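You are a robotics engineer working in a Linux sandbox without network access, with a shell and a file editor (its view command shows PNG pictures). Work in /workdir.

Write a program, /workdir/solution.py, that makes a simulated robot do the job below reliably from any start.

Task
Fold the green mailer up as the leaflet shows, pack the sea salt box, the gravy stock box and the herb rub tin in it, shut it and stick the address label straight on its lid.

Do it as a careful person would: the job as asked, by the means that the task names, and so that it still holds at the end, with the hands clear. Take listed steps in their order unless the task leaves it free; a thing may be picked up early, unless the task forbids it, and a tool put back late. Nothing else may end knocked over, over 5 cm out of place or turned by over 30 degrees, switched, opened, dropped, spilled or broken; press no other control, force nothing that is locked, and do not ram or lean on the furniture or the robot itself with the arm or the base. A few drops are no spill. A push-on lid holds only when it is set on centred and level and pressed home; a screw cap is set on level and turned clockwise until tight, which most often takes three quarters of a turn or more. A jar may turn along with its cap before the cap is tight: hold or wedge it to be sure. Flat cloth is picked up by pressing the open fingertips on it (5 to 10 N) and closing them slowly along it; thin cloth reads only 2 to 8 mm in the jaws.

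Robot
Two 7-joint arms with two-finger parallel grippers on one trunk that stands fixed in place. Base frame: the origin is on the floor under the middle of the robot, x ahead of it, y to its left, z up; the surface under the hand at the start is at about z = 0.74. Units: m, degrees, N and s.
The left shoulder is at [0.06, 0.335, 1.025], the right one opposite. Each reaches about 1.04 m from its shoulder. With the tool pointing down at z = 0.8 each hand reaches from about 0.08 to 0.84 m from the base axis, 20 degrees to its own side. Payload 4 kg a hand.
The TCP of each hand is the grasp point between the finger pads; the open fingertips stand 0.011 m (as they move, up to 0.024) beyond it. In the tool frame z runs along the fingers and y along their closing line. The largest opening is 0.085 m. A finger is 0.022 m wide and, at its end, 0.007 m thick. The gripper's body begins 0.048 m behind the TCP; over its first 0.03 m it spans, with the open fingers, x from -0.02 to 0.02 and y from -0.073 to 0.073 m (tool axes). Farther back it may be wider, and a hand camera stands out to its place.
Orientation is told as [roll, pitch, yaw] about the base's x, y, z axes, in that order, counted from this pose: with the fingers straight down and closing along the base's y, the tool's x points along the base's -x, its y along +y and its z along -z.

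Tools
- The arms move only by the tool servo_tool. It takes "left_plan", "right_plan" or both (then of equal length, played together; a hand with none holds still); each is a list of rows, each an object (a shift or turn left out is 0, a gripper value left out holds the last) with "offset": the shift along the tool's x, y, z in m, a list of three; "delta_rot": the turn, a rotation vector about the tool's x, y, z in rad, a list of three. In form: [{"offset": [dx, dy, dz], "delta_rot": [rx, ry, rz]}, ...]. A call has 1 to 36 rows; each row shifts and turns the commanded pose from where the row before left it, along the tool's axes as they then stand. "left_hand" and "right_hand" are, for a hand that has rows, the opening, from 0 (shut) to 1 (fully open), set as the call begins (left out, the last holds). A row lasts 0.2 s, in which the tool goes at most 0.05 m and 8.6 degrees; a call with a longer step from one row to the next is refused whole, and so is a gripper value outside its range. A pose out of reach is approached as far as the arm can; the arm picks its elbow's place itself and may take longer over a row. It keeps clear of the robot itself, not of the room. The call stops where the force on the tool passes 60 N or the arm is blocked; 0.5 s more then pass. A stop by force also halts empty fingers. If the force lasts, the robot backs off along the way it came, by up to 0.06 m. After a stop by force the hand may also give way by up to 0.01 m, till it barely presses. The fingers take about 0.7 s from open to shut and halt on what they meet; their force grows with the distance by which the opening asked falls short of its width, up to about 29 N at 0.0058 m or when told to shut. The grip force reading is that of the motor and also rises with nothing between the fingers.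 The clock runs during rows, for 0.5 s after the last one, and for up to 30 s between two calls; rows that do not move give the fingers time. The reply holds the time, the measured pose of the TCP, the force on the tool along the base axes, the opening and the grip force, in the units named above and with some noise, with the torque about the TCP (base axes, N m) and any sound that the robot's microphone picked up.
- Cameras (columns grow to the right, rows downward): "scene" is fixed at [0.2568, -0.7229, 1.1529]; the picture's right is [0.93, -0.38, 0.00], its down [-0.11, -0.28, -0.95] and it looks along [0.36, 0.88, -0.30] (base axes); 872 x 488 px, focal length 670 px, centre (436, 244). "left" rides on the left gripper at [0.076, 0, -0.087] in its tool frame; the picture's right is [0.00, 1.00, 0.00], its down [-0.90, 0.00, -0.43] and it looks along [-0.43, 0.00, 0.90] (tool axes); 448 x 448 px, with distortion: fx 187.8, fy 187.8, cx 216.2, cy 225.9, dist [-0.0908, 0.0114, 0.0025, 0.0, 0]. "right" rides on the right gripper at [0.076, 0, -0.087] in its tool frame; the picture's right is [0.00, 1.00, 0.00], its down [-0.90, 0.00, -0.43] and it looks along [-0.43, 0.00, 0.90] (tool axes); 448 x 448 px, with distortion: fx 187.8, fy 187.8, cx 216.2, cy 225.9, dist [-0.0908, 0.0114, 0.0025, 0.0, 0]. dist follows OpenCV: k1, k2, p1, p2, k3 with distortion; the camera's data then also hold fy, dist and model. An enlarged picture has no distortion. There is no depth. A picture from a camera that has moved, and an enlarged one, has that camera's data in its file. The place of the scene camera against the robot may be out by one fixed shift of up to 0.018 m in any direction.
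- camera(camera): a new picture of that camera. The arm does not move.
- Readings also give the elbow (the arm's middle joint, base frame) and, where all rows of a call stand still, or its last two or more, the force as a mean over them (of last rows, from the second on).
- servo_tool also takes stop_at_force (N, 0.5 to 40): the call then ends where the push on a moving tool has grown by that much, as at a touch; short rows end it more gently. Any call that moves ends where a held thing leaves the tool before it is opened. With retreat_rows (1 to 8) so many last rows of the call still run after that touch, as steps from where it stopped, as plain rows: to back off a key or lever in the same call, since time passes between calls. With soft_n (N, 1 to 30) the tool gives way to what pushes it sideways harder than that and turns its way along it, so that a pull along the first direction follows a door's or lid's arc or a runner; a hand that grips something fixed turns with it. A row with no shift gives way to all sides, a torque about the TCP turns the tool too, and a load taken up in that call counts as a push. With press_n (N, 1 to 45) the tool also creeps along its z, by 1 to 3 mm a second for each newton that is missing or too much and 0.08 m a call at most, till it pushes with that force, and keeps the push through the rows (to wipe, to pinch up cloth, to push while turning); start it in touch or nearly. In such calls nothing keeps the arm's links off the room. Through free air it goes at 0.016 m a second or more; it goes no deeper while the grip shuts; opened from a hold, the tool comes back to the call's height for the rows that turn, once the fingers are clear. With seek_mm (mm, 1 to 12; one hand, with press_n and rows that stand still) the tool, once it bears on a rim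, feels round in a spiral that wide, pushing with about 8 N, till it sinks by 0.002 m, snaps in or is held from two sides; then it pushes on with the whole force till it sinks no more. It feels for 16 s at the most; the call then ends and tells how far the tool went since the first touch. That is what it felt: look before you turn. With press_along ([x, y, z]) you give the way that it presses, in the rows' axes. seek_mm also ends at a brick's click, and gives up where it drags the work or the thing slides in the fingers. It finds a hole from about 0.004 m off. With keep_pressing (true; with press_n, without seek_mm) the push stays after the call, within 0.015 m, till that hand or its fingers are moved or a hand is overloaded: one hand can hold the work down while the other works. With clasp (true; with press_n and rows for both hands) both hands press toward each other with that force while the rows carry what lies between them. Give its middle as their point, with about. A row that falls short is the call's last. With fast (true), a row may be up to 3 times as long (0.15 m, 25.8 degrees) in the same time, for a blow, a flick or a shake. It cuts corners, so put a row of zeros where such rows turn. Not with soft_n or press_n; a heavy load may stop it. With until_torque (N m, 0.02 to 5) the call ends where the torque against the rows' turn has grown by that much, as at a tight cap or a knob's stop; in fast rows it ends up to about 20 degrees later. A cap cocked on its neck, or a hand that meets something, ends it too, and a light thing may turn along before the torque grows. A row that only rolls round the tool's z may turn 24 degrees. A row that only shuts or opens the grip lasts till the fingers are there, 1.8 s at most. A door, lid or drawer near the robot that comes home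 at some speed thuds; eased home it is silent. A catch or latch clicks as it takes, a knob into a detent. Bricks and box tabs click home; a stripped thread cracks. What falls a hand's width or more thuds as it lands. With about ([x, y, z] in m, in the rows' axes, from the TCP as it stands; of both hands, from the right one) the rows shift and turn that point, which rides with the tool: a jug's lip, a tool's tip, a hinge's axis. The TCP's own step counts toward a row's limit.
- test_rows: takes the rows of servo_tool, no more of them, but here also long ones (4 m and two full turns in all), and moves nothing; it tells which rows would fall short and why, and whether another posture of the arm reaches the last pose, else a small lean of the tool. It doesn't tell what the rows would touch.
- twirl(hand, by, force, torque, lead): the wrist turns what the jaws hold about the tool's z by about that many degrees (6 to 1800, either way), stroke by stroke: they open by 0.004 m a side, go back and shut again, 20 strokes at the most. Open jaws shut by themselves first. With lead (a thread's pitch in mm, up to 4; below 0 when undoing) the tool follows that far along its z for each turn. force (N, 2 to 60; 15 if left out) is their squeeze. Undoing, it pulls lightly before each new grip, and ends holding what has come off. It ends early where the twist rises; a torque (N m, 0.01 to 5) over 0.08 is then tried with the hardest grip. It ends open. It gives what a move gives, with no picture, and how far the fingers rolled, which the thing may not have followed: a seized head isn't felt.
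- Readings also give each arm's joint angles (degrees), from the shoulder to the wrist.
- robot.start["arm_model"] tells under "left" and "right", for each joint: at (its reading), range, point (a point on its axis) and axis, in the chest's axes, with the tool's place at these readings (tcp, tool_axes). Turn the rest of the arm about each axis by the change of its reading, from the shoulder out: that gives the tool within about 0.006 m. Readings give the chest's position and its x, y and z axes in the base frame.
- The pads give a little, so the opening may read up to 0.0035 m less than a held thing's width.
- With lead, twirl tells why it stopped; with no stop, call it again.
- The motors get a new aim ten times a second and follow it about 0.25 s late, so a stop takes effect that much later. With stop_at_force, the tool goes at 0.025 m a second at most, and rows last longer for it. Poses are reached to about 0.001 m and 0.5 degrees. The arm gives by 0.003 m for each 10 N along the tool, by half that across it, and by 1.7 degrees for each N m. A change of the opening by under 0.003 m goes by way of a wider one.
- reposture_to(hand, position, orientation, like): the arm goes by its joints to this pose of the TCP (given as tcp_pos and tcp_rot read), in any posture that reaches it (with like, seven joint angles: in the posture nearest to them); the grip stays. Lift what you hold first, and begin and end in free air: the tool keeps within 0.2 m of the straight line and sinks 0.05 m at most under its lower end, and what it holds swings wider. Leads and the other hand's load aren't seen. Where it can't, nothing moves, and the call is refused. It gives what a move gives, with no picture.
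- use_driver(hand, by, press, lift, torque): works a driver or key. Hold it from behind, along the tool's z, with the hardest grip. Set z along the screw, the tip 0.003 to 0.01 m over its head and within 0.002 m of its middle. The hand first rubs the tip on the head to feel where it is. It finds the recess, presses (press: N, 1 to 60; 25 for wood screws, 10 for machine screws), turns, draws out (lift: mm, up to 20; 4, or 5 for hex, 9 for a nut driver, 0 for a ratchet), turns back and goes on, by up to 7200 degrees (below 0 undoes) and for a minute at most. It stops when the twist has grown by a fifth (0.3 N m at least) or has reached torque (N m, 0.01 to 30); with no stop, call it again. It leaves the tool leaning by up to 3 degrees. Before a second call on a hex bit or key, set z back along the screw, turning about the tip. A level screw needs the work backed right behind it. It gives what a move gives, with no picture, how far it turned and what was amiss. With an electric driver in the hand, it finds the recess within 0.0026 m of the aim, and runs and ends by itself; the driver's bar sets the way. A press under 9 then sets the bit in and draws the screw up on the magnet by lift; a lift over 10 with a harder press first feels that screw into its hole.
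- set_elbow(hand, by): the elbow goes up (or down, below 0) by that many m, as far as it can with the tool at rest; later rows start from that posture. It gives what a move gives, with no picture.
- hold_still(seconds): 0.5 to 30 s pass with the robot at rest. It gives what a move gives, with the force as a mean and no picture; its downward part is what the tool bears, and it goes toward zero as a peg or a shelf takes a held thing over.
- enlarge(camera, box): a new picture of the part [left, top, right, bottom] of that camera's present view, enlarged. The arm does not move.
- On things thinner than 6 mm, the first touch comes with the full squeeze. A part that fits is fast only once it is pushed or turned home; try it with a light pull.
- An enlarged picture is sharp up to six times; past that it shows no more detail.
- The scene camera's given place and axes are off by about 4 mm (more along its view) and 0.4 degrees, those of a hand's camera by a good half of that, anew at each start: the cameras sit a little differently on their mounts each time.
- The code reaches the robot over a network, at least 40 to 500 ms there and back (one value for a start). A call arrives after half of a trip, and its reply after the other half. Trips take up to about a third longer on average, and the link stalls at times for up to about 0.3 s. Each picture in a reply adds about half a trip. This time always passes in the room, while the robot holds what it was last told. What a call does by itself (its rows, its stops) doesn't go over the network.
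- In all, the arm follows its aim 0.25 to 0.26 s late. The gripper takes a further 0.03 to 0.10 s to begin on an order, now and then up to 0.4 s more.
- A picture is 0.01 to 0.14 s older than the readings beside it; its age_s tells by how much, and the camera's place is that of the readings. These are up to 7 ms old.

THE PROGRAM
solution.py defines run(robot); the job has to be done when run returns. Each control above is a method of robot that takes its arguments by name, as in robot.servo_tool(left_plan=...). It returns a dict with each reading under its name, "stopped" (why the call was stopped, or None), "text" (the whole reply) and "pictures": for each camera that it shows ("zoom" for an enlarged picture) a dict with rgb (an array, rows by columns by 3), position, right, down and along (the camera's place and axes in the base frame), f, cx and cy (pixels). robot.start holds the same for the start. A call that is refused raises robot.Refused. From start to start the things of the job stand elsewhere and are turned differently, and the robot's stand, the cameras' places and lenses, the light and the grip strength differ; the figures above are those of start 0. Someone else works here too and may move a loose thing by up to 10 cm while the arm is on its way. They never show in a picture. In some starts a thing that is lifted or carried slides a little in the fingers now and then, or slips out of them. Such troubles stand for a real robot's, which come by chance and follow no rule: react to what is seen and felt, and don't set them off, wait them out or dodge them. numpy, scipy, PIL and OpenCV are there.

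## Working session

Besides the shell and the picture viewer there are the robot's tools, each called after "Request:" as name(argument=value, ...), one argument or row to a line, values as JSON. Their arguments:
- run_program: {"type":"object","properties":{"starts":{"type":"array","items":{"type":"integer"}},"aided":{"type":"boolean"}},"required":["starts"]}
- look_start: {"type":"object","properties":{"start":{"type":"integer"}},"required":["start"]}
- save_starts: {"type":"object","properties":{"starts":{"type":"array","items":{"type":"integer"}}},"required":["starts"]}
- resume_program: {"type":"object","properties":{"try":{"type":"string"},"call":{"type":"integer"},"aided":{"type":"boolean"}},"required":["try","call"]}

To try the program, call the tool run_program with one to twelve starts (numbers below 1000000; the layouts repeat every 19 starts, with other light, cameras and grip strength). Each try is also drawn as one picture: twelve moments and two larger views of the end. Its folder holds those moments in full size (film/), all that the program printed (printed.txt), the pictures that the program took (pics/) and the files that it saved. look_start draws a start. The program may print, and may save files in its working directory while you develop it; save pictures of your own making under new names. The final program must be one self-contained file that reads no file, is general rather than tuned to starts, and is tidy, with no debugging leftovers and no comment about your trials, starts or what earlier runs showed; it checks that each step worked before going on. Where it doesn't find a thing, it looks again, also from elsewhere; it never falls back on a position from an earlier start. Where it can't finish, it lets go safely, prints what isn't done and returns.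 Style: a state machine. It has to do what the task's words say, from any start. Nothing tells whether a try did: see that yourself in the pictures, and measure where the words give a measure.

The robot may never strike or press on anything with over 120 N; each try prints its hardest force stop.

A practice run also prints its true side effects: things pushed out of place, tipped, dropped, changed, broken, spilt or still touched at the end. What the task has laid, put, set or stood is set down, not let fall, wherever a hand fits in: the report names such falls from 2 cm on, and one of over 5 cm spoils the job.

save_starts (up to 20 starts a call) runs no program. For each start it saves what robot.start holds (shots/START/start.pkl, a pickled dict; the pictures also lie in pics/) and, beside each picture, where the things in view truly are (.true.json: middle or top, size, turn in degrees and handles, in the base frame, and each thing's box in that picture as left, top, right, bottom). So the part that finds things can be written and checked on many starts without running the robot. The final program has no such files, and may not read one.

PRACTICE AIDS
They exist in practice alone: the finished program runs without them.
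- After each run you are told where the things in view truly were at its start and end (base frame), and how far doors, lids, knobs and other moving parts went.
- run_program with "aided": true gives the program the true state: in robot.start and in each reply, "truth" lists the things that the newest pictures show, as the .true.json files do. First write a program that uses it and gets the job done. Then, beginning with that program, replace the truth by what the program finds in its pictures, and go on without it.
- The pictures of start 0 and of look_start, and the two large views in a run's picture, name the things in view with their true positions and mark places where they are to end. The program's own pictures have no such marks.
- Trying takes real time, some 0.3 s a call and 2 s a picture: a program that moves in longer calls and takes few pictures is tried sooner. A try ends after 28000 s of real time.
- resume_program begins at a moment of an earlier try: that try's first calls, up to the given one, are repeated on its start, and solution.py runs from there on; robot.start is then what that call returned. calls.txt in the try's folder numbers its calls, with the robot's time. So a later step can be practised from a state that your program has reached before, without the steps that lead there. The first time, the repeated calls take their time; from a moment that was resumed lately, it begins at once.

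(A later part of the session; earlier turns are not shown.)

```bash
cd /workdir; cat src/h_fold.py src/i_pack.py
```

```text
# ---------------------------------------------------------------------------- folding

class Crease:
    """A crease of the floor: where a point of the panel beyond it is when that is folded up."""

    def __init__(self, u, v):
        self.middle = vec(u, v, HINGE_W)
        self.outward = vec(np.sign(u), np.sign(v), 0)

    def swing(self, point, angle):
        """Where a point of the flat card goes."""
        axis = np.cross(self.outward, vec(0, 0, 1))
        return self.middle + turn(axis, angle) @ (vec(*point) - self.middle)

    def angle_of(self, point):
        """The fold at which the panel's outer face passes through a point."""
        out, up = (point - self.middle) @ self.outward, point[2] - HINGE_W
        return np.degrees(np.arctan2(up, out) + np.arcsin(HINGE_W / np.hypot(out, up)))


BACK, FRONT = Crease(0, HALF_WIDTH), Crease(0, -HALF_WIDTH)
WING_EDGE = vec(0.089, 0.240, 0), vec(0.153, 0.219, 0)


class Folder(Mover):
    """Folds the flat blank into a tray with its lid standing up."""

    def pin(self, u, v, lean, force=22, opening=0.04):
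        """Hold the flat card down with the left hand's fingertips."""
        arms, hand = self.arms, "left"
        aim = self.box.aim((u, v, CARD + 0.006), TO_LEFT, (-lean, 0))
        distance = np.linalg.norm(arms.tip(hand) - aim.point)
        if distance < 0.022 and arms.force(hand)[2] > force / 2:
            return
        up = pose_of(aim)[1][2]
        lowest = vec(-PAD_HALF_WIDTH * np.sign(up[0].round(3)), -(opening / 2 + PAD_THICKNESS) * np.sign(up[1].round(3)), 0)
        self.travel({hand: aim._replace(tip=fingertips(opening) + lowest)}, 0.02 if distance < 0.05 else 0.1, {hand: opening})
        arms.shift(hand, vec(0, 0, -0.012), step=0.005)
        for _ in range(3):
            missing = force - arms.force(hand)[2]
            if missing < 3:
                break
            arms.shift(hand, vec(0, 0, -missing / 3000), step=0.005)
        if self.locate() > 0.01 or missing > force / 3:
            raise Trouble("the card is not held down where it should be")

    def catch_edge(self, hand, crease, first, second, tilt, height):
        """Raise a flat edge a little by friction, then dip both fingers in behind it.

        `first` and `second` are the fingers' places on the edge. Returns the hand's aim as a
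        function of the fold, the squeeze on the edge, the lean and the lag of the second finger.
        """
        span = np.linalg.norm(second - first)
        along = (second - first) / span
        normal = np.cross(vec(0, 0, 1), along)
        order = np.sign(normal @ crease.outward)
        normal *= order
        opening = span - PAD_THICKNESS
        dip = span * sin(tilt)

        def at(angle, squeeze, lean, lag, depth=dip, finger=0):
            tip = fingertips(opening, -PAD_HALF_WIDTH, order * (finger - 0.5) * span) - vec(0, 0, depth)
            point = crease.swing((first, second)[finger] - normal * squeeze, angle) - vec(0, 0, 0.0005)
            return self.box.aim(point, heading(normal) + order * np.degrees(lag / span), along[:2] * lean, tip)

        def push():
            return self.arms.force(hand) @ self.box.axes @ normal

        arms = self.arms
        low = np.degrees((dip + 0.007) / ((second - crease.middle) @ crease.outward))
        self.travel({hand: at(0, -0.008, -1, 0.004, -0.005)}, height, {hand: opening})
        for force in (5.5, 7, 8):
            squeeze = 0.004
            arms.go(hand, at(0, -0.007, -1, 0.004, 0.0017), at(0, squeeze, -1, 0.004, 0.0017),
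                    *[at(0, squeeze, -1, 0.004, 0.0003)] * 4, step=0.004)
            for _ in range(4):
                self.note(f"pushed {squeeze:.4f}")
                if push() > force - 1 or squeeze > 0.013:
                    break
                squeeze += min(0.004, (force - push()) / 1400)
                arms.go(hand, *[at(0, squeeze, -1, 0.004, 0.0003)] * 4)
            arms.go(hand, at(low, squeeze, -1, 0.004, 0), at(low, squeeze, tilt, 0.004, 0),
                    at(low + 1, squeeze, tilt, -0.004, finger=1), at(low + 1, squeeze, 0, -0.005, finger=1),
                    *[at(low + 2, squeeze, 0, 0)] * 4, step=0.008)
            self.note("handed")
            if push() > 1.5:
                return at, squeeze
            arms.go(hand, at(low + 2, -0.01, 0, 0), at(0, -0.01, -1, 0.004, -0.005), step=0.015, grip=opening)
        raise Trouble("the card's edge could not be caught")

    def lift_back(self):
        """Crease the back wall: catch the far edge of the right wing and swing it upright."""
        arms = self.arms
        near, far = WING_EDGE
        at, squeeze = self.catch_edge("right", BACK, near + 0.15 * (far - near), near + 0.6 * (far - near), 25, 0.06)

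        def rising(a, squeeze):
            return at(a, squeeze, np.interp(a, [15, 45], [0, 25]), np.interp(a, [10, 20], [0, 0.003]))

        arms.go("right", *[rising(a, np.interp(a, [25, 60], [squeeze, 0.002])) for a in sweep(12, 96, 4)], step=0.015)
        self.note("raised")
        arms.go("right", *[rising(a, -0.001) for a in sweep(96, 32, 8)], step=0.025, grip=arms.opening("right") + 0.003)

    def before_front(self, a, radius, depth, lean):
        point = FRONT.swing((0.055, -HALF_WIDTH - radius, 0), a)
        return self.box.aim(point, TO_FRONT, (15, -lean), fingertips(0, -PAD_HALF_WIDTH) - vec(0, 0, depth))

    def behind_back(self, a, u, radius, lean):
        point = BACK.swing((u, HALF_WIDTH + radius, 0), a)
        return self.box.aim(point, TO_BACK, (lean, 0), fingertips(0, -PAD_HALF_WIDTH))

    def go_round(self, hand, v, camera, grip=0.0):
        """Take a hand round its own side of the mailer, to the front or to the back."""
        box, side = self.box, SIDE[hand]
        now = self.arms.aim(hand, fingertips())
        u0, v0, w0 = box.to_local(now.point)
        out = now._replace(point=box.to_base((max(0.23, side * u0) * side, v0, max(w0, 0.11))))
        self.arms.go(hand, now._replace(point=box.to_base((u0, v0, max(w0, 0.05)))), out,
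                     box.aim((side * 0.23, v, 0.11), camera), grip=grip)

    def lift_front(self):
        """Crease the front wall, whose edge stands out over the table's."""
        arms, at = self.arms, self.before_front
        self.go_round("right", -0.12, TO_FRONT)
        self.travel({"right": at(0, WALL + 0.008, 0.012, 20)}, 0.05)
        arms.go("right", at(0, WALL - 0.004, 0.012, 20), step=0.004)
        arms.go("right", *[at(a, WALL - np.interp(a, [15, 40], [0.004, 0.001]), 0.012, 20) for a in sweep(5, 75, 5)], step=0.008)
        self.note("raised")
        arms.go("right", *[at(a, WALL + 0.002, 0.012, 20) for a in sweep(75, 22, 10)], step=0.015)

    def set_front(self):
        at = self.before_front
        self.arms.go("right", *[at(a, WALL, 0.012, np.interp(a, [40, 100], [20, 5])) for a in sweep(22, 90, 6)], step=0.015)
        self.overfold("right", FRONT, lambda a: at(a, 0.064, 0, 5), 92)
        self.arms.shift("right", self.box.axes @ vec(0, -0.07, 0.02), step=0.02)
        self.note("set")

    def set_back(self):
        arms, box = self.arms, self.box
        self.go_round("right", 0.2, TO_BACK)
        tip = fingertips(0, -PAD_HALF_WIDTH) - vec(0, 0, 0.018)

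        def on_wing(a, clear=0.0):
            return box.aim(BACK.swing((0.106, 0.234 + clear, 0), a), TO_BACK - 18, (27, -6), tip)

        arms.go("right", on_wing(22, 0.03), on_wing(25, 0.004), *[on_wing(a, -0.001) for a in sweep(30, 92, 5)], step=0.02)
        at = self.behind_back
        arms.go("right", at(97, 0.09, 0.155, 20), at(106, 0.05, 0.15, 10), at(112, 0.02, 0.11, 0), at(116, 0.02, 0.065, 0), step=0.02)
        self.overfold("right", BACK, lambda a: at(a, 0.02, 0.065, 0), 116)
        arms.shift("right", box.axes @ vec(0.02, 0.14, 0.01), step=0.02)
        self.note("set")

    def overfold(self, hand, crease, behind, start, goal=155):
        """Press a wall far past upright, so that it springs back to about upright, and let it up."""
        arms = self.arms
        asked = start
        for _ in range(8):
            reached = crease.angle_of(self.box.to_local(arms.tip(hand, behind(asked).tip)))
            if reached > goal - 1 or np.linalg.norm(arms.force(hand)) > 27:
                break
            last, asked = asked, goal if asked < goal else asked + min(goal + 2 - reached, 6)
            arms.go(hand, *[behind(a) for a in sweep(last, asked, 4)[1:]], step=0.01)
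        arms.stay(hand, 10)
        self.note("dwelt", [hand])
        arms.go(hand, *[behind(a) for a in sweep(asked, 108, 8)], step=0.015)

    def fold_ear(self, hand, end):
        """Push an ear in, low down, till it nearly lies on its wall; `end` is 1 at the back, -1 in front."""
        box, side = self.box, SIDE[hand]
        radius = 0.046 if end > 0 else 0.042

        def at(a, radius=radius, w=0.016):
            normal = vec(sin(a), cos(a))
            gap = HINGE_W + np.abs(normal) @ (0.0045, PAD_HALF_WIDTH)
            u, v = vec(EAR_HINGE, HALF_WIDTH + 0.002) + radius * vec(cos(a), -sin(a)) + gap * normal
            return box.aim((side * u, end * v, w), TO_FRONT, (side * 48, end * np.interp(a, [-30, 0, 90, 170], [10, 0, 0, -16])))

        start = at(-45)
        self.arms.go(hand, start._replace(point=start.point + box.axes @ vec(side * 0.06, 0, 0.07)),
                     start._replace(point=start.point + box.axes @ vec(side * 0.03, 0, 0.01)), start)
        self.arms.go(hand, *[at(a) for a in sweep(-45, 170, 12)], step=0.012)
        self.note("pushed", [hand])
        self.arms.go(hand, *[at(a) for a in sweep(170, 80, 15)], step=0.015)
        self.arms.shift(hand, box.axes @ vec(side * 0.08, 0, 0.05))
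        self.note("folded", [hand])

    def lift_side(self, hand):
        """Crease a side wall: catch its free edge and swing it up against the ears."""
        arms, side = self.arms, SIDE[hand]
        crease, end = Crease(side * HALF_LENGTH, 0), HALF_LENGTH + WALL + WALL_TOP + INNER_WALL
        at, squeeze = self.catch_edge(hand, crease, vec(side * end, 0, 0), vec(side * (end + TAB), -0.031, 0), 25, 0.06)
        arms.go(hand, *[at(a, np.interp(a, [20, 55, 100], [squeeze, 0.003, 0.006]), 0, 0) for a in sweep(12, 100, 4)], step=0.015)
        self.note("raised", [hand])

        def on_top(a, radius, lean):
            """The fingers on the inner wall, which is bent over the top crease by that angle."""
            u, w = vec(HALF_LENGTH, WALL + HINGE_W) + radius * vec(-sin(a), cos(a)) + HINGE_W * vec(cos(a), sin(a))
            return self.box.aim((side * u, -0.015, w), OUTWARD[hand], (side * lean, 0), fingertips(arms.opening(hand), -PAD_HALF_WIDTH))

        arms.go(hand, on_top(8, 0.06, 15), *[on_top(a, np.interp(a, [20, 50], [0.05, 0.042]), 30) for a in sweep(20, 115, 12)], step=0.012)
        self.note("creased", [hand])
        arms.go(hand, on_top(80, 0.05, 30), on_top(45, 0.06, 30), on_top(0, 0.065, 30), on_top(-45, 0.09, 20), on_top(-65, 0.13, 10),
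                grip=arms.opening(hand) + 0.003, step=0.025)
        self.note("released", [hand])

    def straighten_back(self, hand):
        """Nudge the back wall upright by the lid's wing, so that its ears lie level."""
        arms, box, side = self.arms, self.box, SIDE[hand]

        def at(a, u=0.115):
            return box.aim(BACK.swing((side * u, HALF_WIDTH + 0.15, 0), a), OUTWARD[hand], (side * 20, 25), fingertips(0, y=side * PAD_THICKNESS))

        arms.go(hand, box.aim((side * 0.23, 0, 0.12), OUTWARD[hand], (side * 20, 0)), at(60, 0.23), at(60), grip=0)
        arms.go(hand, *[at(a) for a in sweep(60, 95, 5)], step=0.015)
        self.note("back", [hand])
        arms.go(hand, at(70), at(65, 0.23), box.aim((side * 0.26, 0, 0.1), OUTWARD[hand]))

    def roll_side(self, hand):
        """Roll the inner wall over the ears with one finger while the other keeps the outer wall up."""
        arms, box, side = self.arms, self.box, SIDE[hand]

        def outer(w, opening, lean=0, gap=0.001):
            tip = fingertips(opening, y=-side * opening / 2)
            return box.aim((side * (HALF_LENGTH + HINGE_W + gap), -0.004, w), TO_FRONT, (side * lean, 0), tip)

        arms.go(hand, outer(0.1, 0.055, 20, 0.15), outer(0.066, 0.055, 40, 0.1), grip=0.055)
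        arms.go(hand, outer(0.062, 0.055, 40, 0.05), outer(0.06, 0.055, 40), step=0.012)
        self.note("up", [hand])
        for w, opening, lean in ((0.056, 0.055, 22), (0.05, 0.045, 10), (0.044, 0.035, 0), (0.028, 0.026, 0)):
            arms.go(hand, *[outer(w, opening, lean)] * 2, grip=opening, step=0.006)
            self.note(f"{w}", [hand])
        arms.sounds.clear()
        arms.go(hand, *[outer(0.027, 0.015, gap=0)] * 6, grip=0.0)
        self.note("squeezed", [hand])
        if not 0.007 < arms.opening(hand) < 0.021:
            raise Trouble("the inner wall did not roll in")
        for lean in (0, -9, 10, -10, 12, -12):
            arms.go(hand, *[outer(0.028, arms.opening(hand), lean, 0)] * 3)
            self.note(f"rock{lean}", [hand])
            if arms.sounds.count("click") >= 2:
                break
        arms.stay(hand, 3, grip=0.03)
        arms.go(hand, outer(0.035, 0.03, gap=0.008), outer(0.1, 0.03, gap=0.008))
        self.note("done", [hand])

    def withdraw(self, hand):
        """Take a hand up and out to its own side of the mailer."""
        now = self.arms.aim(hand, fingertips())
        u, v, w = self.box.to_local(now.point)
        if np.linalg.norm((u - SIDE[hand] * 0.24, v + 0.02, w - 0.11)) < 0.02:
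            return
        if self.arms.opening(hand) < 0.01 and abs(u) < HALF_LENGTH:
            self.arms.stay(hand, 2, grip=0.03)
        w = max(w, 0.11)
        self.arms.go(hand, now._replace(point=self.box.to_base((u, v, w))),
                     now._replace(point=self.box.to_base((SIDE[hand] * max(0.24, abs(u)), v, w))),
                     self.box.aim((SIDE[hand] * 0.24, -0.02, 0.11), TO_FRONT), grip=self.arms.opening(hand) + 0.003)

    def hold_front(self, hand):
        """Pinch the front wall, bring it upright and bear down on it."""
        arms = self.arms

        def at(v, w):
            return self.box.aim((SIDE[hand] * 0.052, v, w), OUTWARD[hand])

        if np.linalg.norm(arms.tip(hand) - at(-HALF_WIDTH, 0.045).point) < 0.015 and arms.opening(hand) < 0.008:
            return
        for other in HANDS:
            self.withdraw(other)
        arms.go(hand, self.box.aim((SIDE[hand] * 0.22, -0.07, 0.11), OUTWARD[hand]), at(-0.071, 0.1), grip=0.05)
        if self.locate() > 0.012:
            raise Trouble("the mailer has moved")
        arms.settle(hand)
        arms.go(hand, at(-0.07, 0.05), at(-HALF_WIDTH, 0.047), step=0.015)
        arms.stay(hand, 3, grip=0.0)
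        arms.shift(hand, vec(0, 0, -0.007), step=0.004)
        self.note("holding")
        if not 0.001 < arms.opening(hand) < 0.008:
            raise Trouble("the front wall is not in the hand")
        self.expect({"front": (90, 3)})
        self.locate()

    def crease_back(self):
        self.pin(-0.05, -0.028, 20)
        self.expect({"back": (45, 8), "lid": (3, 4), "right wing": (3, 4), "tuck": (0, 2)})
        self.lift_back()
        self.locate()
        self.require("back", 25)

    def crease_front(self):
        self.pin(-0.05, 0.005, 20)
        self.expect({"front": (35, 8)})
        self.lift_front()
        self.locate()
        self.require("front", 18)

    def stand_wall(self, wall):
        self.pin(-0.218, 0, 25, 26, 0.075)
        self.expect({wall: (90, 6), f"left {wall} ear": (-20, 15), f"right {wall} ear": (-20, 15)})
        self.set_front() if wall == "front" else self.set_back()
        self.locate()
        self.require(wall, 72, 108)

    def fold_ears(self, hand):
        if hand == "right":
            self.pin(-0.218, 0, 25, 26, 0.075)
        else:
            self.hold_front("right")
        ears = {f"{hand} back ear": 1, f"{hand} front ear": -1}
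        self.go_round(hand, 0.12, TO_FRONT)
        for ear, end in ears.items():
            if self.folds[ear] < 65:
                self.expect({ear: (85, 6), ear.split()[1]: (80, 8)})
                self.fold_ear(hand, end)
        self.locate()
        for ear in ears:
            self.require(ear, 65)

    def raise_side(self, hand):
        self.hold_front(OTHER[hand])
        if self.folds["back"] < 82:
            self.expect({"back": (90, 5)})
            self.straighten_back(hand)
            self.locate()
        self.expect({f"{hand} wall": (50, 10), f"{hand} top": (45, 10), f"{hand} inner": (15, 10)})
        self.lift_side(hand)
        self.locate()
        self.require(f"{hand} wall", 25)

    def lock_side(self, hand):
        self.hold_front(OTHER[hand])
        self.expect({f"{hand} wall": (90, 2), f"{hand} top": (76, 3), f"{hand} inner": (103, 3),
                     f"{hand} front ear": (90, 1), f"{hand} back ear": (90, 1)})
        self.roll_side(hand)
        self.withdraw(hand)
        self.locate()
        self.require(f"{hand} wall", 82, 98)
        if self.arms.sounds.count("click") < 2:
            raise Trouble(f"the tabs of the {hand} side did not click home")



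# ---------------------------------------------------------------------------- packing

class Packer(Folder):
    """Sets the goods side by side on the mailer's floor."""

    def beside_box(self, lean=0, tip=None):
        return self.box.aim((-0.28, -0.03, 0.12), TO_FRONT, (0, -lean), tip)

    def put_in(self, good, lean):
        arms, tip = self.arms, fingertips(good.width)
        u, v = good.place

        def at(w, v=v, u=u):
            return self.box.aim((u, v - good.hold_at, w + CARD), TO_FRONT, (0, -lean), tip)

        arms.go("left", self.beside_box(lean, tip), at(0.115, -0.02, -0.17))
        self.locate()
        arms.go("left", at(0.115, -0.02), at(0.083, 0))
        arms.settle("left")
        arms.go("left", at(0.042), step=0.02)
        self.set_down(good, at)
        if good.push_to is not None:
            side = np.sign(good.push_to)

            def behind(u, w, clear=0.0):
                return self.box.aim((u - side * (good.width / 2 + PAD_THICKNESS + clear), v, w), TO_FRONT, (side * -4, -lean))

            arms.go("left", *[behind(u, 0.04, 0.008)] * 3, grip=0.0, step=0.015)
            arms.go("left", behind(u, 0.016, 0.006), behind(good.push_to, 0.016), step=0.008)
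            self.note("pushed", ["left"])
            arms.go("left", behind(good.push_to, 0.03, 0.008))
        arms.go("left", at(0.068, 0), at(0.115, -0.02))

    def is_inside(self, good):
        """Look into the mailer from above for a good."""
        self.arms.go("left", *[self.box.aim((0, -0.02, 0.12), TO_FRONT)] * 2, grip=FULL_OPENING)
        views = self.look()
        self.locate(views)
        floor = self.table.chart.paint([MAILER.outlines(state_of(self.box, self.folds.values()))[0]])
        place = self.find_good(good, views[:1], floor, self.z + CARD)
        self.seen(good, place)
        self.arms.go("left", self.beside_box())
        return place is not None

    def pack(self, good):
        for hand in HANDS:
            if abs(self.box.to_local(self.arms.tip(hand))[0]) < 0.2:
                self.withdraw(hand)
        if self.failures and self.is_inside(good):
            return
        self.arms.go("left", self.beside_box())
        grasp = self.pick(good, self.packing_leans(good))
        if not grasp:
            self.park(good, self.box.to_base(FINGER_ROOM))
            grasp = self.pick(good, self.packing_leans(good))
        if not grasp:
            raise Trouble(f"the {good.name} cannot be taken so that it goes in")
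        self.put_in(good, grasp.lean)
        if not self.is_inside(good):
            raise Trouble(f"the {good.name} is not in the mailer")
```

```bash
cd /workdir; cat src/j_shut.py src/k_label.py src/l_job.py
```

```text
# ---------------------------------------------------------------------------- shutting

LID_HINGE = vec(0, 0.062, WALL + HINGE_W)
RIM = 0.0765


def ray(angle):
    """A direction across the mailer: 0 is toward the back, 90 up and 180 toward the front."""
    return vec(0, cos(angle), sin(angle))


def on_lid(lid, along, above=0.0):
    """A point of the lid, where that points along the ray `lid`."""
    return LID_HINGE + along * ray(lid) + above * ray(lid - 90)


def on_tuck(lid, tuck, along, above=0.0):
    """A point of the tuck flap, where that is folded by the angle `tuck`."""
    return on_lid(lid, LID) + along * ray(lid + tuck) + above * ray(lid + tuck - 90)


class Shutter(Packer):
    """Folds the lid's wings and tuck flap and shuts the lid."""

    def lid_angle(self):
        return self.folds["back"] + self.folds["lid"]

    def bear_down(self, hand, force, stiffness):
        """Lower a hand that is on the mailer till it presses with that force; tells how far it went."""
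        total = 0
        for _ in range(4):
            missing = force - self.arms.force(hand)[2]
            if missing < 0.25 * force:
                return total
            aim = self.arms.aim(hand)
            drop = min(missing / stiffness, 0.006)
            self.arms.go(hand, *[aim._replace(point=aim.point - vec(0, 0, drop))] * 3)
            total += drop
        raise Trouble("the mailer could not be held down")

    def hold_rim(self, hand, lean):
        """Hold the mailer down by the top of a side wall."""
        arms, side = self.arms, SIDE[hand]

        def at(out, up):
            return self.box.aim((side * (0.0945 + out), -0.015, RIM + up), OUTWARD[OTHER[hand]], (side * lean, 0), fingertips(0, -PAD_HALF_WIDTH))

        arms.go(hand, at(0.12, 0.04), at(0, 0.008), grip=0.0)
        arms.settle(hand)
        arms.go(hand, at(0, 0.003), *[at(0, -0.003)] * 3, step=0.005)
        self.bear_down(hand, 16, 2200)
        self.note("rim held")

    def leave_rim(self, hand):
        self.arms.shift(hand, vec(0, 0, 0.02), step=0.012)
        self.arms.shift(hand, self.box.axes @ vec(SIDE[hand] * 0.12, 0, 0.03))

    def tuck_hold(self, hand, lid, tuck, out=0.0, sag=0.0):
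        """The aim of a level hand that holds the end of the tuck flap."""
        side = SIDE[hand]
        point = on_tuck(lid, tuck, 0.032) + vec(side * (0.062 + out), 0, 0) - sag * ray(lid)
        return self.box.aim(point, 90 - side * (180 - lid - tuck), (side * 90, 0))

    def take_tuck(self, hand, lid, tuck, opening):
        arms = self.arms
        arms.go(hand, self.tuck_hold(hand, lid, tuck, 0.15), self.tuck_hold(hand, lid, tuck, 0.04), grip=opening)
        arms.settle(hand)
        arms.go(hand, self.tuck_hold(hand, lid, tuck), step=0.02)
        arms.stay(hand, 3, grip=0.0)
        self.note("tuck taken")
        if not 0.001 < arms.opening(hand) < 0.008:
            raise Trouble("the tuck flap is not in the hand")

    def leave_tuck(self, hand):
        self.arms.stay(hand, 2, grip=0.022)
        self.arms.shift(hand, self.box.axes @ vec(SIDE[hand] * 0.15, 0, 0))

    def fold_wing(self, hand, lid):
        """Push a wing round till it nearly lies on the lid."""
        arms, box, side = self.arms, self.box, SIDE[hand]
        outward, inward = vec(side, 0, 0), ray(lid + 90)

        def at(a, radius=0.05):
            normal = sin(a) * outward - cos(a) * inward
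            point = on_lid(lid, 0.062) + WING_HINGE * outward + radius * (cos(a) * outward + sin(a) * inward)
            point += (HINGE_W + PAD_HALF_WIDTH * abs(cos(a))) * normal
            return box.aim(point, TO_BACK, (side * 80, np.interp(a, [0, 90, 170], [10, 0, -16])))

        arms.go(hand, at(-15, 0.14), at(-30, 0.06), grip=0.0)
        arms.settle(hand)
        arms.go(hand, *[at(a) for a in sweep(-25, 172, 12)], step=0.012)
        self.note("wing pushed")
        arms.go(hand, *[at(a) for a in sweep(172, 70, 15)], at(70)._replace(point=at(70).point + box.axes @ outward * 0.1), step=0.02)
        self.note("wing folded")

    def fold_flaps(self):
        arms = self.arms
        self.hold_rim("right", 45)
        if self.locate() > 0.01:
            raise Trouble("the mailer has moved")
        self.take_tuck("left", self.lid_angle(), self.folds["tuck"], 0.075)
        creasing = [self.tuck_hold("left", 90, f, sag=0.002) for f in sweep(self.folds["tuck"], 115, 8)]
        self.expect({"tuck": (55, 5), "lid": (90 - self.folds["back"], 4), "left wing": (87, 6), "right wing": (87, 6)})
        arms.go("left", *creasing)
        self.note("rolled")
        arms.go("left", *[self.tuck_hold("left", 90, f) for f in sweep(115, 55, 8)])
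        self.bear_down("left", 9, 1500)
        self.leave_rim("right")
        self.note("borne")
        self.fold_wing("right", 90)
        self.take_tuck("right", 90, 55, 0.022)
        self.bear_down("right", 9, 1500)
        self.leave_tuck("left")
        self.note("swapped")
        self.fold_wing("left", 90)
        self.locate()
        for hand in HANDS:
            self.require(hand + " wing", 72)

    def astride(self, lid, tuck, clear=0.0):
        """The right hand with one fingertip on the lid and one on the tuck flap, and its opening."""
        back = on_lid(lid, LID - 0.048, HINGE_W + clear)
        front = on_tuck(lid, tuck, np.interp(tuck, [62, 110], [0.036, 0.025]), HINGE_W + clear)
        opening = np.linalg.norm(back - front)
        lean = np.degrees(np.arctan2(front[2] - back[2], back[1] - front[1]))
        return self.box.aim((back + front) / 2, TO_RIGHT, (0, lean), fingertips(opening)), opening

    def shut_lid(self):
        arms, box = self.arms, self.box
        self.hold_rim("left", 82)
        start = 90
        if arms.opening("right") > 0.01:
            start = min(self.lid_angle(), 145)
            self.take_tuck("right", start, self.folds["tuck"], 0.05)
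        self.expect({"lid": (90, 3), "back": (90, 2), "tuck": (88, 2), "left wing": (90, 1), "right wing": (90, 1)})
        arms.go("right", *[self.tuck_hold("right", a, np.interp(a, [90, 145], [55, 65])) for a in sweep(start, 145, 3)], step=0.012)
        self.note("lid 145")
        arms.go("right", *[self.tuck_hold("right", a, 62) for a in sweep(145, 120, 5)], step=0.02)
        self.leave_tuck("right")
        self.note("let go")
        aim, opening = self.astride(118, 62, 0.004)
        above = aim._replace(point=aim.point - 0.06 * pose_of(aim)[1][:, 2])
        arms.go("right", above._replace(point=above.point + box.axes @ vec(0.18, 0, 0)), above, grip=opening)
        arms.settle("right")
        arms.go("right", *[self.astride(a, 62, 0.004)[0] for a in sweep(118, 138, 4)], step=0.012)
        self.note("astride")
        for tuck in (78, 94, 110):
            aim, opening = self.astride(138, tuck)
            arms.go("right", aim, aim, grip=opening)
        self.note("tucked")
        arms.go("right", *[self.astride(a, 110)[0] for a in sweep(138, 165, 2)], step=0.005)
        self.note("lid 165")

        def pressing(lid, lean):
            tip = fingertips(0.075, y=-0.075 / 2)
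            return box.aim(on_lid(lid, LID - 0.048, HINGE_W), TO_RIGHT, (0, lean), tip)

        arms.go("right", pressing(165, -15), pressing(165, -5), grip=0.075, step=0.008)
        self.note("opened")
        arms.go("right", *[pressing(a, 0) for a in sweep(165, 184, 2.5)], *[pressing(184, 0)] * 2, step=0.005)
        self.note("lid 184", ["right"])
        arms.shift("right", vec(0, 0, 0.06), step=0.012)
        arms.shift("right", box.axes @ vec(0.2, 0, 0))
        self.leave_rim("left")
        self.locate()
        self.require("lid", 85)


# ---------------------------------------------------------------------------- the label

LABEL_THIRD = 2 * LABEL_HALF / 3
LABEL_PLACE = vec(0.03, 0.003, 0.074)
LAYING_TILT = 22
APPROACH = (0.05, -0.04, 0.03), (0, -0.025, 0)
LIFT = (-0.005, 0, 0.04), (0, -0.02, 0.1)


def label_hold(label, slant, offset=(0, 0, 0), tilt=0):
    """The aim of a level hand that pinches the label's front right corner, which peels off most easily.

    The hand comes from the front at a slant of 0 and from the right at 90; `tilt` raises its side.
    """
    bend, pinch = vec(1, -1, 0) * LABEL_THIRD / 2, vec(0.026 + 0.004 * cos(slant), -0.037, 0)
    raised = turn(label.axes[:, 1], -tilt)
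    axes = raised @ pose_of(label.aim((0, 0, 0), slant, 90 * vec(sin(slant), -cos(slant))))[1]
    tip = label.to_base(bend + offset) + raised @ label.axes @ (pinch - bend)
    return aim_of((tip - axes @ fingertips(), axes), fingertips())


def label_place(box):
    return Frame(*box.to_base(LABEL_PLACE), box.yaw)


class Labeller(Shutter):
    """Peels the label off its feeder and sticks it on the lid."""

    def label_plan(self):
        """A slant at which the right hand reaches both the label and the lid, and where the mailer has to be for it."""
        room, plans = self.table.room(self.feeder()), []
        for slant, dx, dy in product(range(40, 86, 5), np.arange(0, 0.2, 0.02), np.arange(0, 0.15, 0.03)):
            box = Frame(*self.box.origin + (dx, dy, 0), WORK_YAW if dx or dy else self.box.yaw)
            aims = [label_hold(self.label, slant, offset) for offset in ((0, 0, 0), *APPROACH, *LIFT)]
            aims += [label_hold(label_place(box), slant, (0, 0, w), LAYING_TILT) for w in (0, 0.09)]
            wrists = np.array([wrist_of(aim) for aim in aims])
            reach = np.linalg.norm(wrists - SHOULDER["right"], axis=1)
            crowding = 0.02 - self.table.chart.read(room, box.to_base(patch(-0.15, 0.15, -0.06, 0.06))).min()
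            lack = max(0, reach.max() - 0.7, 0.275 - reach.min(), 0.22 - wrists[:, 0].min(), crowding)
            plans.append((50 * lack + np.hypot(dx, dy) + 0.05 * bool(dx or dy) + 0.001 * abs(slant - 80), slant, box))
        return min(plans, key=lambda plan: plan[0])[1:]

    def sight_label(self, views):
        """Find the label on its feeder; tells how far it was from where it had been."""
        label = self.find_label(views, self.near(self.label))
        if not label:
            label = next(filter(None, (self.find_label(views, self.work_area()) for views in self.overlook())), None)
        self.seen(LABEL, label)
        if not label:
            raise Trouble("the label is not to be seen on its feeder")
        moved = np.linalg.norm(label.origin - self.label.origin) + 0.001 * abs(wrap(label.yaw - self.label.yaw))
        self.label = label
        return moved

    def ready_box(self):
        """Slide the shut mailer to where the label can be laid on it."""
        for _ in range(4):
            views = next(self.overlook(1))
            self.locate(views)
            self.sight_label(views)
            self.slant, goal = self.label_plan()
            if np.linalg.norm(goal.origin - self.box.origin) < 0.001:
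                return
            first, last = state_of(self.box), state_of(Frame(*goal.origin + (0.01, 0, 0), goal.yaw))
            self.slide([frame_of(first + (last - first) * share) for share in np.linspace(0, 1, 9)], HALF_LENGTH + HINGE_W, 0, 0.05)
        raise Trouble("the mailer could not be brought within reach of the label")

    def peel_label(self):
        arms = self.arms

        def at(offset=(0, 0, 0)):
            return label_hold(self.label, self.slant, offset)

        watching = BASE.aim(self.label.origin + (-0.04, 0.2, 0.12), 90, (0, 30))
        self.travel({"left": watching, "right": self.label.aim((0, -0.06, 0.08), self.slant)}, 0.2, dict.fromkeys(HANDS, FULL_OPENING))
        self.sight_label(self.look())
        arms.go("right", at((0.06, -0.06, 0.06)), *map(at, APPROACH), grip=0.016)
        seen = self.label
        if self.sight_label(self.look(("left", "scene"))) > 0.006:
            raise Trouble("the label has moved")
        self.label = seen
        arms.settle("right")
        arms.go("right", at(), step=0.015)
        arms.stay("right", 4, grip=0.0)
        self.note("pinched")
        if arms.opening("right") > 0.003:
            raise Trouble("the fingers did not close on the label")
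        if arms.go("right", at((0, 0, 0.012)), step=0.002, stop_at_force=9):
            raise Trouble("the label does not peel off")
        arms.go("right", *map(at, LIFT), step=0.012)
        self.note("peeled")
        left_behind = self.find_label(self.look(("left", "scene")), self.near(self.label, 0.03))
        if left_behind and abs(left_behind.origin[2] - seen.origin[2]) < 0.005:
            raise Trouble("the label is still on its feeder")

    def lay_label(self):
        arms = self.arms

        def at(w):
            return label_hold(place, self.slant, (0, 0, w), LAYING_TILT)

        def pressing(u, v, w, lean=(-40, 10)):
            return place.aim((u, v, w), TO_BACK, lean)

        place = label_place(self.box)
        arms.go("left", place.aim((-0.12, 0, 0.11), TO_LEFT, (-15, 0)))
        arms.go("right", at(0.09))
        arms.settle("right")
        self.locate()
        place = label_place(self.box)
        arms.go("right", at(0.04), step=0.01)
        self.hanging(self.look(), place)
        arms.go("right", at(0.003), at(0.003), step=0.008)
        self.note("laid")
        arms.go("left", pressing(-0.06, 0, 0.08), pressing(0, 0.003, 0.015), grip=0.0)
        arms.settle("left")
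        arms.go("left", *[pressing(0, 0.003, -0.003)] * 2, step=0.005)
        self.bear_down("left", 10, 2000)
        arms.stay("right", 4, grip=0.008)
        back = vec(*-pose_of(at(0))[1][:2, 2], 0.2)
        arms.shift("right", 0.036 * back, step=0.004)
        self.note("let go")
        arms.shift("right", 0.05 * back + (0, 0, 0.07))
        arms.shift("left", vec(0, 0, 0.012), step=0.008)

    def press_label(self):
        """Press the label down all over and see that it lies straight on the lid."""
        arms, place = self.arms, label_place(self.box)
        spots = [(0, 0), (0, 1), (-1, 1), (-1, 0), (-1, -1), (0, -1), (1, -1), (1, 0), (1, 1)]
        arms.go("left", place.aim((0, 0, 0.02), TO_BACK), grip=0.0)
        arms.settle("left")
        for u, v in LABEL_THIRD * np.array(spots):
            arms.go("left", *[place.aim((u, v, w), TO_BACK) for w in (0.012, -0.003, -0.003)], step=0.01)
            self.note("pressed", ["left"])
            arms.go("left", place.aim((u, v, 0.012), TO_BACK), step=0.01)
        views = next(self.overlook(1))
        self.locate(views)
        place = label_place(self.box)
        state, _, share = LABEL.fit(state_of(place, (0, 0)), vec(0.006, 0.006, 0.002, 4, 0, 0), views)
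        self.final(state, share, place)
        if share < GOOD_MATCH or abs(state[3] - place.yaw) > 8:
            print("The label is not seen lying straight on the lid.")


# ---------------------------------------------------------------------------- the job

MOST_FAILURES = 3


class Job(Labeller):
    """The state machine: a state is a step, which ends in its successor or in another try."""

    def __init__(self, robot):
        super().__init__(robot)
        self.failures = 0
        self.states = {
            "find the things": self.survey,
            "slide the blank to the table's edge": self.place_blank,
            "crease the back wall": self.crease_back,
            "crease the front wall": self.crease_front,
            "stand the front wall up": partial(self.stand_wall, "front"),
            "stand the back wall up": partial(self.stand_wall, "back"),
            "fold the right ears in": partial(self.fold_ears, "right"),
            "fold the left ears in": partial(self.fold_ears, "left"),
            "raise the left side": partial(self.raise_side, "left"),
            "lock the left side": partial(self.lock_side, "left"),
            "raise the right side": partial(self.raise_side, "right"),
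            "lock the right side": partial(self.lock_side, "right"),
            **{f"pack the {good.name}": partial(self.pack, good) for good in GOODS},
            "fold the lid's flaps": self.fold_flaps,
            "shut the lid": self.shut_lid,
            "bring the mailer within reach of the label": self.ready_box,
            "peel the label": self.peel_label,
            "lay the label on the lid": self.lay_label,
            "press the label down": self.press_label,
        }

    def find_all(self, views, first_time):
        """Find every thing, the mailer still flat; tells whether all were there."""
        self.box = self.find_blank(views, calibrate=first_time)
        if not self.box:
            return False
        if first_time:
            blank = MAILER.outlines(state_of(self.box, self.folds.values()))
            self.table = Table([view for view in views if view.camera in HANDS], self.z, blank)
        self.places = {good.name: self.find_good(good, views, self.work_area()) for good in GOODS}
        self.label = self.find_label(views, self.work_area())
        if not (self.label and all(self.places.values())):
            return False
        self.table.forget(self.label.to_base((0, 0.03, 0)), 0.14)
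        for place in self.places.values():
            self.table.forget(place.origin, 0.062)
        return True

    def survey(self):
        at_start = [View(camera, self.robot.start["pictures"][camera], self.mounts[camera]) for camera in HANDS]
        for hand in HANDS:
            self.arms.reposture(hand, VANTAGES[0][hand])
        for views in islice(self.overlook(), 1, None):
            if self.find_all(at_start + views, True):
                self.feel_table()
                self.box = self.find_blank(at_start + views, calibrate=True) or self.box
                return
        raise Trouble("not all things are to be seen")

    def place_blank(self):
        for attempt in range(7):
            if (attempt or self.failures) and not any(self.find_all(views, False) for views in self.overlook(1)):
                raise Trouble("not all things are to be seen")
            goal = self.work_place()
            off = self.box.origin - goal.origin
            there = abs(off[0]) < 0.006 and abs(off[1]) < 0.012 and abs(wrap(self.box.yaw - goal.yaw)) < 2.5
            route = [self.box] if there else self.route_to(goal)
            swept = [frame.to_base(np.vstack([OUTLINE, CLASP_POINTS])) for frame in route]
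            keep_out = np.vstack(swept + [route[-1].to_base(FINGER_ROOM)])
            self.planned(goal, route)
            for good in GOODS:
                if np.linalg.norm((keep_out - self.places[good.name].origin)[:, :2], axis=1).min() < (0.038 if there else 0.045):
                    self.park(good, keep_out)
            if there:
                return
            self.slide(route, EAR_END, CLASP_V, 0.0003)
        raise Trouble("the blank does not go where it is wanted")

    def let_go(self):
        """Set down what is carried, and draw both hands back the way they point and out to the sides."""
        arms = self.arms
        if arms.load:
            arms.load = None
            arms.shift("left", vec(0, 0, self.z - arms.tip("left")[2]), step=0.005, stop_at_force=3)
        for hand in ("right", "left"):
            if self.box and arms.tip(hand)[2] < self.z + 0.27:
                arms.stay(hand, 3, grip=min(arms.opening(hand) + 0.015, FULL_OPENING))
                arms.shift(hand, -0.07 * arms.pose(hand)[1][:, 2], step=0.015)
                now = arms.aim(hand)
                u, v, w = self.box.to_local(now.point)
                if abs(wrap(self.box.yaw - WORK_YAW)) < 45:
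                    u = SIDE[hand] * max(0.28, SIDE[hand] * u)
                arms.go(hand, now._replace(point=now.point + (0, 0, max(0, 0.11 - w))), now._replace(point=self.box.to_base((u, v, max(w, 0.13)))))
                arms.go(hand, BASE.aim(self.box.to_base((u, -0.02, 0.15)), 150))

    def run(self):
        names = list(self.states)
        state = names[0]
        while state:
            try:
                self.entering(state)
                self.states[state]()
                state, self.failures = dict(zip(names, names[1:])).get(state), 0
            except (Trouble, self.robot.Refused) as trouble:
                print(f"Could not {state}: {trouble}.")
                self.failed(trouble)
                self.failures += 1
                try:
                    self.let_go()
                    if names.index(state) > 1:
                        self.locate()
                except (Trouble, self.robot.Refused) as trouble:
                    print(f"While letting go: {trouble}.")
                if self.failures == MOST_FAILURES:
                    print("Not done: " + "; ".join(names[names.index(state):]) + ".")
                    return
        print("The mailer is folded, packed, shut and labelled.")


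def run(robot):
    Job(robot).run()
```

```bash
cd /workdir; cat dev.py; cat vlib.py; cat ik.py; cat last.sh; cat dry.py
```

```text
# ---- dev shim
import builtins,time,json,pickle,sys,types
T0=time.time();_st=open('locates.pkl','wb')
_m=sys.modules['devpick']=types.ModuleType('devpick')
for _c in (Frame,Table,Chart): _c.__module__='devpick';setattr(_m,_c.__name__,_c)
np.set_printoptions(precision=4,suppress=True,linewidth=220)
_log=open('log.txt','w');_tr=open('truth.jsonl','w')
def log(*a): builtins.print(*a,file=_log,flush=True)
SHORT={'back wall':'B','front wall':'F','lid':'L','tuck flap':'T','left back ear':'lbe','left front ear':'lfe','right back ear':'rbe','right front ear':'rfe','left outer wall':'lo','left wall top':'lt','left inner wall':'li','right outer wall':'ro','right wall top':'rt','right inner wall':'ri','left lid wing':'lw','right lid wing':'rw'}
LOOK=False;HIDE=();STOP=None;CHEAT=True
class Spy:
    def __init__(s,robot): s.r=robot;s.start=robot.start;s.Refused=robot.Refused;s.T={};s.fresh=set();s.n=0;s.tag='';s.see(robot.start);s.sc=(robot.start.get('pictures') or {}).get('scene')
    def see(s,r):
        if r.get('truth'): s.fresh=set();_tr.write(json.dumps([s.n,s.tag,r['truth']],default=lambda a:np.asarray(a).tolist())+'\n');_tr.flush()
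        for t in r.get('truth') or []:
            n=t['name'].replace('green mailer ','');s.T[n]=t;s.fresh.add(n)
    def __getattr__(s,name):
        def f(**kw):
            r=getattr(s.r,name)(**kw);s.n+=1;s.see(r)
            if name not in('camera','enlarge'):
                extra=[l for l in r['text'].split('\n') if not l.startswith(('clock','left_','right_','chest','left joints allow','right joints allow','truth')) and 'as much as was asked' not in l]
                if extra: log('   >>',s.n,' | '.join(extra)[:260])
            return r
        return f
TRUE={'back':'back wall','front':'front wall','tuck':'tuck flap','lid':'lid'}
for h in HANDS: TRUE.update({h+' wall':h+' outer wall',h+' top':h+' wall top',h+' inner':h+' inner wall',h+' wing':h+' lid wing',h+' front ear':h+' front ear',h+' back ear':h+' back ear'})
def mm(x): return str((np.asarray(x)*1e3).round().astype(int).tolist()).replace(' ','')
class Stop(Exception): pass
class Dev(Job):
    def look(s,cameras=CAMERAS):
        sp=s.robot;got=set();out=[]
        for c in cameras: out+=Job.look(s,(c,));got|=sp.fresh
        sp.fresh=got;return out
    def dump(s,tag):
        pickle.dump(dict(tag=tag,n=s.robot.n,**{k:v for k,v in s.__dict__.items() if k not in('robot','arms','states','table')}),_st);_st.flush()
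    def locate(s,views=None):
        views=views or s.look();s.dump('locate');return Job.locate(s,views)
    def checked(s,state,doubt,share,tries):
        sp=s.robot;m=sp.T.get('green mailer');o=f"  loc #{sp.n} s{share:.2f} n{tries}"
        if not m: log(o,mm(state[:2]),f'{state[3]:.1f}',*[f"{SHORT[TRUE[c]]}{a:.0f}" for c,a in zip(CREASES,state[4:]) if abs(a)>1.5]);return state,doubt,share
        e=state[:2]-m['centre'][:2];ey=wrap(state[3]-m['yaw']);bad=np.linalg.norm(e)>.004 or abs(ey)>2 or share<GOOD_MATCH
        o+=f" e{mm(e)},{ey:.1f}{'' if 'green mailer' in sp.fresh else '~'} moved{mm(s.box.to_local(m['centre'])[:2])}"
        for k,c in enumerate(CREASES):
            t=sp.T.get(TRUE[c]);f=TRUE[c] in sp.fresh
            if t and f and (abs(t['now']-state[4+k])>5 or c in s.unfolded): o+=f" {SHORT[TRUE[c]]}{state[4+k]:.0f}/{t['now']:.0f}"
            elif c in s.unfolded: o+=f" {SHORT[TRUE[c]]}{state[4+k]:.0f}/?"
            if CHEAT and t and f and abs(t['now']-state[4+k])>10: state[4+k]=t['now'];o+='!'
        if bad and CHEAT and 'green mailer' in sp.fresh: state[:2]=m['centre'][:2];state[3]=m['yaw'];share=1;o+=' FALLBACK'
        log(o);return state,doubt,share
    def seen(s,g,f):
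        sp=s.robot;n='address label' if g is LABEL else g.name;t=sp.T.get(n)
        log(f"  saw {n[:5]} #{sp.n}",f and (mm(f.origin),round(f.yaw),'box',mm(s.box.to_local(f.origin)[:2])),t and f and ('e',mm(f.origin[:2]-t['centre'][:2]),round(wrap(f.yaw-t['yaw'],180),1)),t and not f and (t['centre'],n in sp.fresh))
    def hanging(s,views,place):
        sp=s.robot;t=sp.T.get('address label');s.dump('hanging')
        if t: log('  hanging',sp.n,mm(place.to_local(t['centre'])),round(t['yaw']-place.yaw),t['tilt'])
    def final(s,state,share,place):
        t=s.robot.T.get('address label');log('  final label',mm(place.to_local(state[:3])),f'{state[3]-place.yaw:.1f} s{share:.2f}',t and (mm(place.to_local(t['centre'])),round(t['yaw']-place.yaw),t['tilt'],mm(vec(*t['foot_top_z'])-place.origin[2])))
    def planned(s,goal,route): log(f'  plan z{s.z:.4f} at',mm(s.box.origin[:2]),round(s.box.yaw,1),'goal',mm(goal.origin[:2]),len(route))
    def entering(s,state):
        s.robot.tag=state;log(f"== {state} #{s.robot.n} t{s.arms.reading['clock']:.0f} real{time.time()-T0:.0f}")
        pickle.dump({k:v for k,v in s.__dict__.items() if k not in('robot','arms','states')}|{'commanded':s.arms.commanded},open(f'state_{s.robot.n}.pkl','wb'))
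        if state==STOP: raise Stop
    def failed(s,t):
        log('TROUBLE',t)
        if s.box: s.note('at',joints=True,look=True);s.snap()
    def note(s,tag,hands=HANDS,joints=False,look=False):
        sp=s.robot;look=look or LOOK
        if look: sp.camera(camera='scene')
        m=sp.T.get('green mailer');out=[f"   {tag} #{sp.n}"]
        for h in hands:
            out.append(f"{h[0]}{mm(s.box.to_local(s.arms.tip(h)))} F{(s.arms.force(h)@s.box.axes).round().astype(int).tolist()} o{s.arms.opening(h)*1e3:.0f}".replace(', ',','))
            if joints: out.append(str(np.round(s.arms.reading[h+'_joint angles']).astype(int).tolist()).replace(' ',''))
        if m and look:
            out.append(f"box{mm(s.box.to_local(m['centre']))} y{m['yaw']-s.box.yaw:.0f} t{m['tilt']}")
            out.append(' '.join(f"{v}{'=' if k in sp.fresh else '~'}{sp.T[k]['now']:.0f}" for k,v in SHORT.items() if k in sp.T and v not in HIDE and abs(sp.T[k]['now'])>1.5))
        log(*out)
    def snap(s,P=(0,0,.06),size=.25):
        sp=s.robot
        if sp.sc is None: sp.sc=sp.camera(camera='scene')['pictures']['scene']
        c=sp.sc;d=s.box.to_base(P)-c['position'];z=d@c['along'];u=c['f']*(d@c['right'])/z+c['cx'];v=c['f']*(d@c['down'])/z+c['cy'];w=size*c['f']/z;h=w*488/872
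        sp.enlarge(camera='scene',box=[int(max(0,u-w)),int(max(0,v-h)),int(min(872,u+w)),int(min(488,v+h))])
def run(robot):
    try: Dev(Spy(robot)).run()
    except Stop: log('stopped')
import sys,glob,json,pickle,time
exec(''.join(open(f).read() for f in sorted(glob.glob('/workdir/src/*.py'))))
np.set_printoptions(precision=4,suppress=True,linewidth=200)
def overlay(view,shape,state,scale=2,reach=2.5):
    im=np.clip(view.rgb*210,0,255).astype(np.uint8)[:,:,::-1];im=cv2.resize(im,None,fx=scale,fy=scale,interpolation=cv2.INTER_CUBIC)
    f=lambda p:np.round(((np.clip(p,-3000,3000)+.5)*scale-.5)*16).astype(np.int32)
    for o in view.project(shape.outlines(state)): cv2.polylines(im,[f(o)],True,(255,0,255),1,cv2.LINE_AA,4)
    idx,miss,_,n=shape.edges_in(view,state,reach)
    for p,m in zip(view.project(shape.points(state)[idx]),miss): cv2.circle(im,tuple(map(int,f(p))),28,(0,255,255) if abs(m)<.6 else (0,0,255) if m>0 else (255,0,0),-1,cv2.LINE_AA,4)
    return im
import os
def load(run):
    run='/workdir/runs/'+run;tr={}
    for l in open(run+'/truth.jsonl'):
        n,tag,t=json.loads(l);tr[n]=(tag,{x['name'].replace('green mailer ',''):x for x in t})
    out=[]
    for f in sorted(glob.glob(run+'/pics/*.png'),key=lambda f:int(os.path.basename(f).split('_')[0])):
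        n,c=os.path.basename(f)[:-4].split('_')[:2];n=int(n)
        if not os.path.exists(f[:-4]+'.json'): continue
        p=json.load(open(f[:-4]+'.json'));p['rgb']=cv2.imread(f)[:,:,::-1];out.append((n,c,p,*tr.get(n,('',{}))))
    return out
def show(v): return np.clip(v.rgb*210,0,255).astype(np.uint8)[:,:,::-1]
def grid(ims,cols,f='/workdir/m0.png'):
    h=max(i.shape[0] for i in ims);w=max(i.shape[1] for i in ims);ims=[np.pad(i,((0,h-i.shape[0]),(0,w-i.shape[1]),(0,0))) for i in ims]
    ims+=[ims[0]*0]*(-len(ims)%cols);cv2.imwrite(f,np.vstack([np.hstack(ims[k:k+cols]) for k in range(0,len(ims),cols)]))
import numpy as np,pickle
from scipy.spatial.transform import Rotation as Ro
M=pickle.load(open('/workdir/shots/4/start.pkl','rb'))['arm_model']
C=np.array([0,0,1.025])
def rod(a,t):
    K=np.array([[0,-a[2],a[1]],[a[2],0,-a[0]],[-a[1],a[0],0]]);return np.eye(3)+np.sin(t)*K+(1-np.cos(t))*K@K
def fk(h,q):
    m=M[h];R=np.eye(3);p=np.zeros(3);A=[];P=[]
    for i in range(7):
        a=np.array(m['axis'][i]);a/=np.linalg.norm(a);c=np.array(m['point'][i])
        A.append(R@a);P.append(R@c+p+C)
        r=rod(a,np.radians(q[i]-m['at'][i]));p=p+R@(c-r@c);R=R@r
    return R@np.array(m['tcp'])+p+C,R@np.array(m['tool_axes']).T,np.array(A),np.array(P)
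def ik(h,q,place,axes,it=12):
    q=np.array(q,float);lim=np.array(M[h]['range'])
    for k in range(it):
        p,R,A,P=fk(h,q);e=np.r_[place-p,.3*Ro.from_matrix(axes@R.T).as_rotvec()]
        J=np.vstack([np.cross(A,p-P).T,.3*A.T]);Ji=J.T@np.linalg.inv(J@J.T+1e-4*np.eye(6))
        g=np.zeros(7);g[:3]=np.cross(A[:3],P[3]-P[:3])[:,2]
        dq=Ji@e+(np.eye(7)-Ji@J)@g*(.5 if k<it-3 else 0)
        q=np.clip(q+np.degrees(dq)*min(1,.3/max(np.abs(dq).max(),1e-9)),lim[:,0],lim[:,1])
    p,R,_,_=fk(h,q);return q,np.linalg.norm(place-p),np.degrees(Ro.from_matrix(axes@R.T).magnitude())
#!/bin/bash
# usage: last.sh cols scale [n] [pattern] -> prints log, montage m0.png of pictures of last run
d=$(ls -d runs/* | tail -1); echo $d; grep -v '^pose' $d/log.txt | cut -c1-330; rm -f m0.png
f=$(ls $d/pics/*.png | grep -v '/000_' | grep -E "${4:-zoom}" | tail -${3:-100})
[ -n "$f" ] && python3 mont.py m0.png ${1:-2} ${2:-1} $f
date +%T
"""kinematic dry run: finds crashes and reach problems"""
import sys,os,glob,json,pickle
os.makedirs('/tmp/dry',exist_ok=True);os.chdir('/tmp/dry')
exec(open('/workdir/vlib.py').read())
src=open('/workdir/solution.py').read().replace('raise Trouble(','TR(').replace('push() > 1.5','True')
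def TR(m): pass
exec(src)
st=int(sys.argv[1]);D=load(f'062_start{st}')
class Fake:
    Refused=KeyError
    def __init__(s):
        s.start=pickle.load(open(f'/workdir/shots/{st}/start.pkl','rb'));s.r={k:v for k,v in s.start.items() if k!='pictures'};s.r.update(stopped=None,text='');s.pics=[d for d in D if d[0]];s.k=0
    def camera(s,camera):
        c=[d for d in s.pics if d[1]==camera];d=c[0]
        if len(c)>1: s.pics.remove(d)
        return dict(s.r,pictures={camera:d[2]},truth=list(d[4].values()))
    def enlarge(s,**k): return s.r
    def reposture_to(s,hand,position,orientation,like): s.r[hand+'_tcp_pos']=position;s.r[hand+'_tcp_rot']=orientation;return dict(s.r)
    def servo_tool(s,**k):
        for h in HANDS:
            p=vec(*s.r[h+'_tcp_pos']);A=Rotation.from_euler('xyz',s.r[h+'_tcp_rot'],degrees=True).as_matrix()@FINGERS_DOWN
            for row in k.get(h+'_plan',[]): p=p+A@row['offset'];A=A@Rotation.from_rotvec(row['delta_rot']).as_matrix()
            s.r[h+'_tcp_pos']=p;s.r[h+'_tcp_rot']=Rotation.from_matrix(A@FINGERS_DOWN).as_euler('xyz',degrees=True)
            if h+'_hand' in k: s.r[h+'_opening']=k[h+'_hand']*.085
        s.r['clock']+=.7+.2*len(k.get('left_plan') or k['right_plan']);return dict(s.r)
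import warnings;warnings.simplefilter('ignore')
class X(Dev):
    def locate(s,views=None):
        if not hasattr(s,'once'): s.once=1;s.expect({'back':(0,3)});b=s.box;Dev.locate(s);s.box=b
        s.unfolded={};return 0
    def feel_table(s): Dev.feel_table(s);s.z=.74
    def find_all(s,v,first): return Dev.find_all(s,v,first) if first else True
    def find_good(s,g,*a): return s.places.get(g.name) or Dev.find_good(s,g,*a)
    def find_label(s,*a): return s.label or Dev.find_label(s,*a)
    def pick(s,*a):
        g=Dev.pick(s,*a);s.arms.load=None;return g
j=X(Spy(Fake()));j.run();j.let_go()
print(''.join(l for l in open('log.txt') if l.startswith(('==','  plan'))).replace('\n',' ')[:1500],j.slant,j.box.origin)
```

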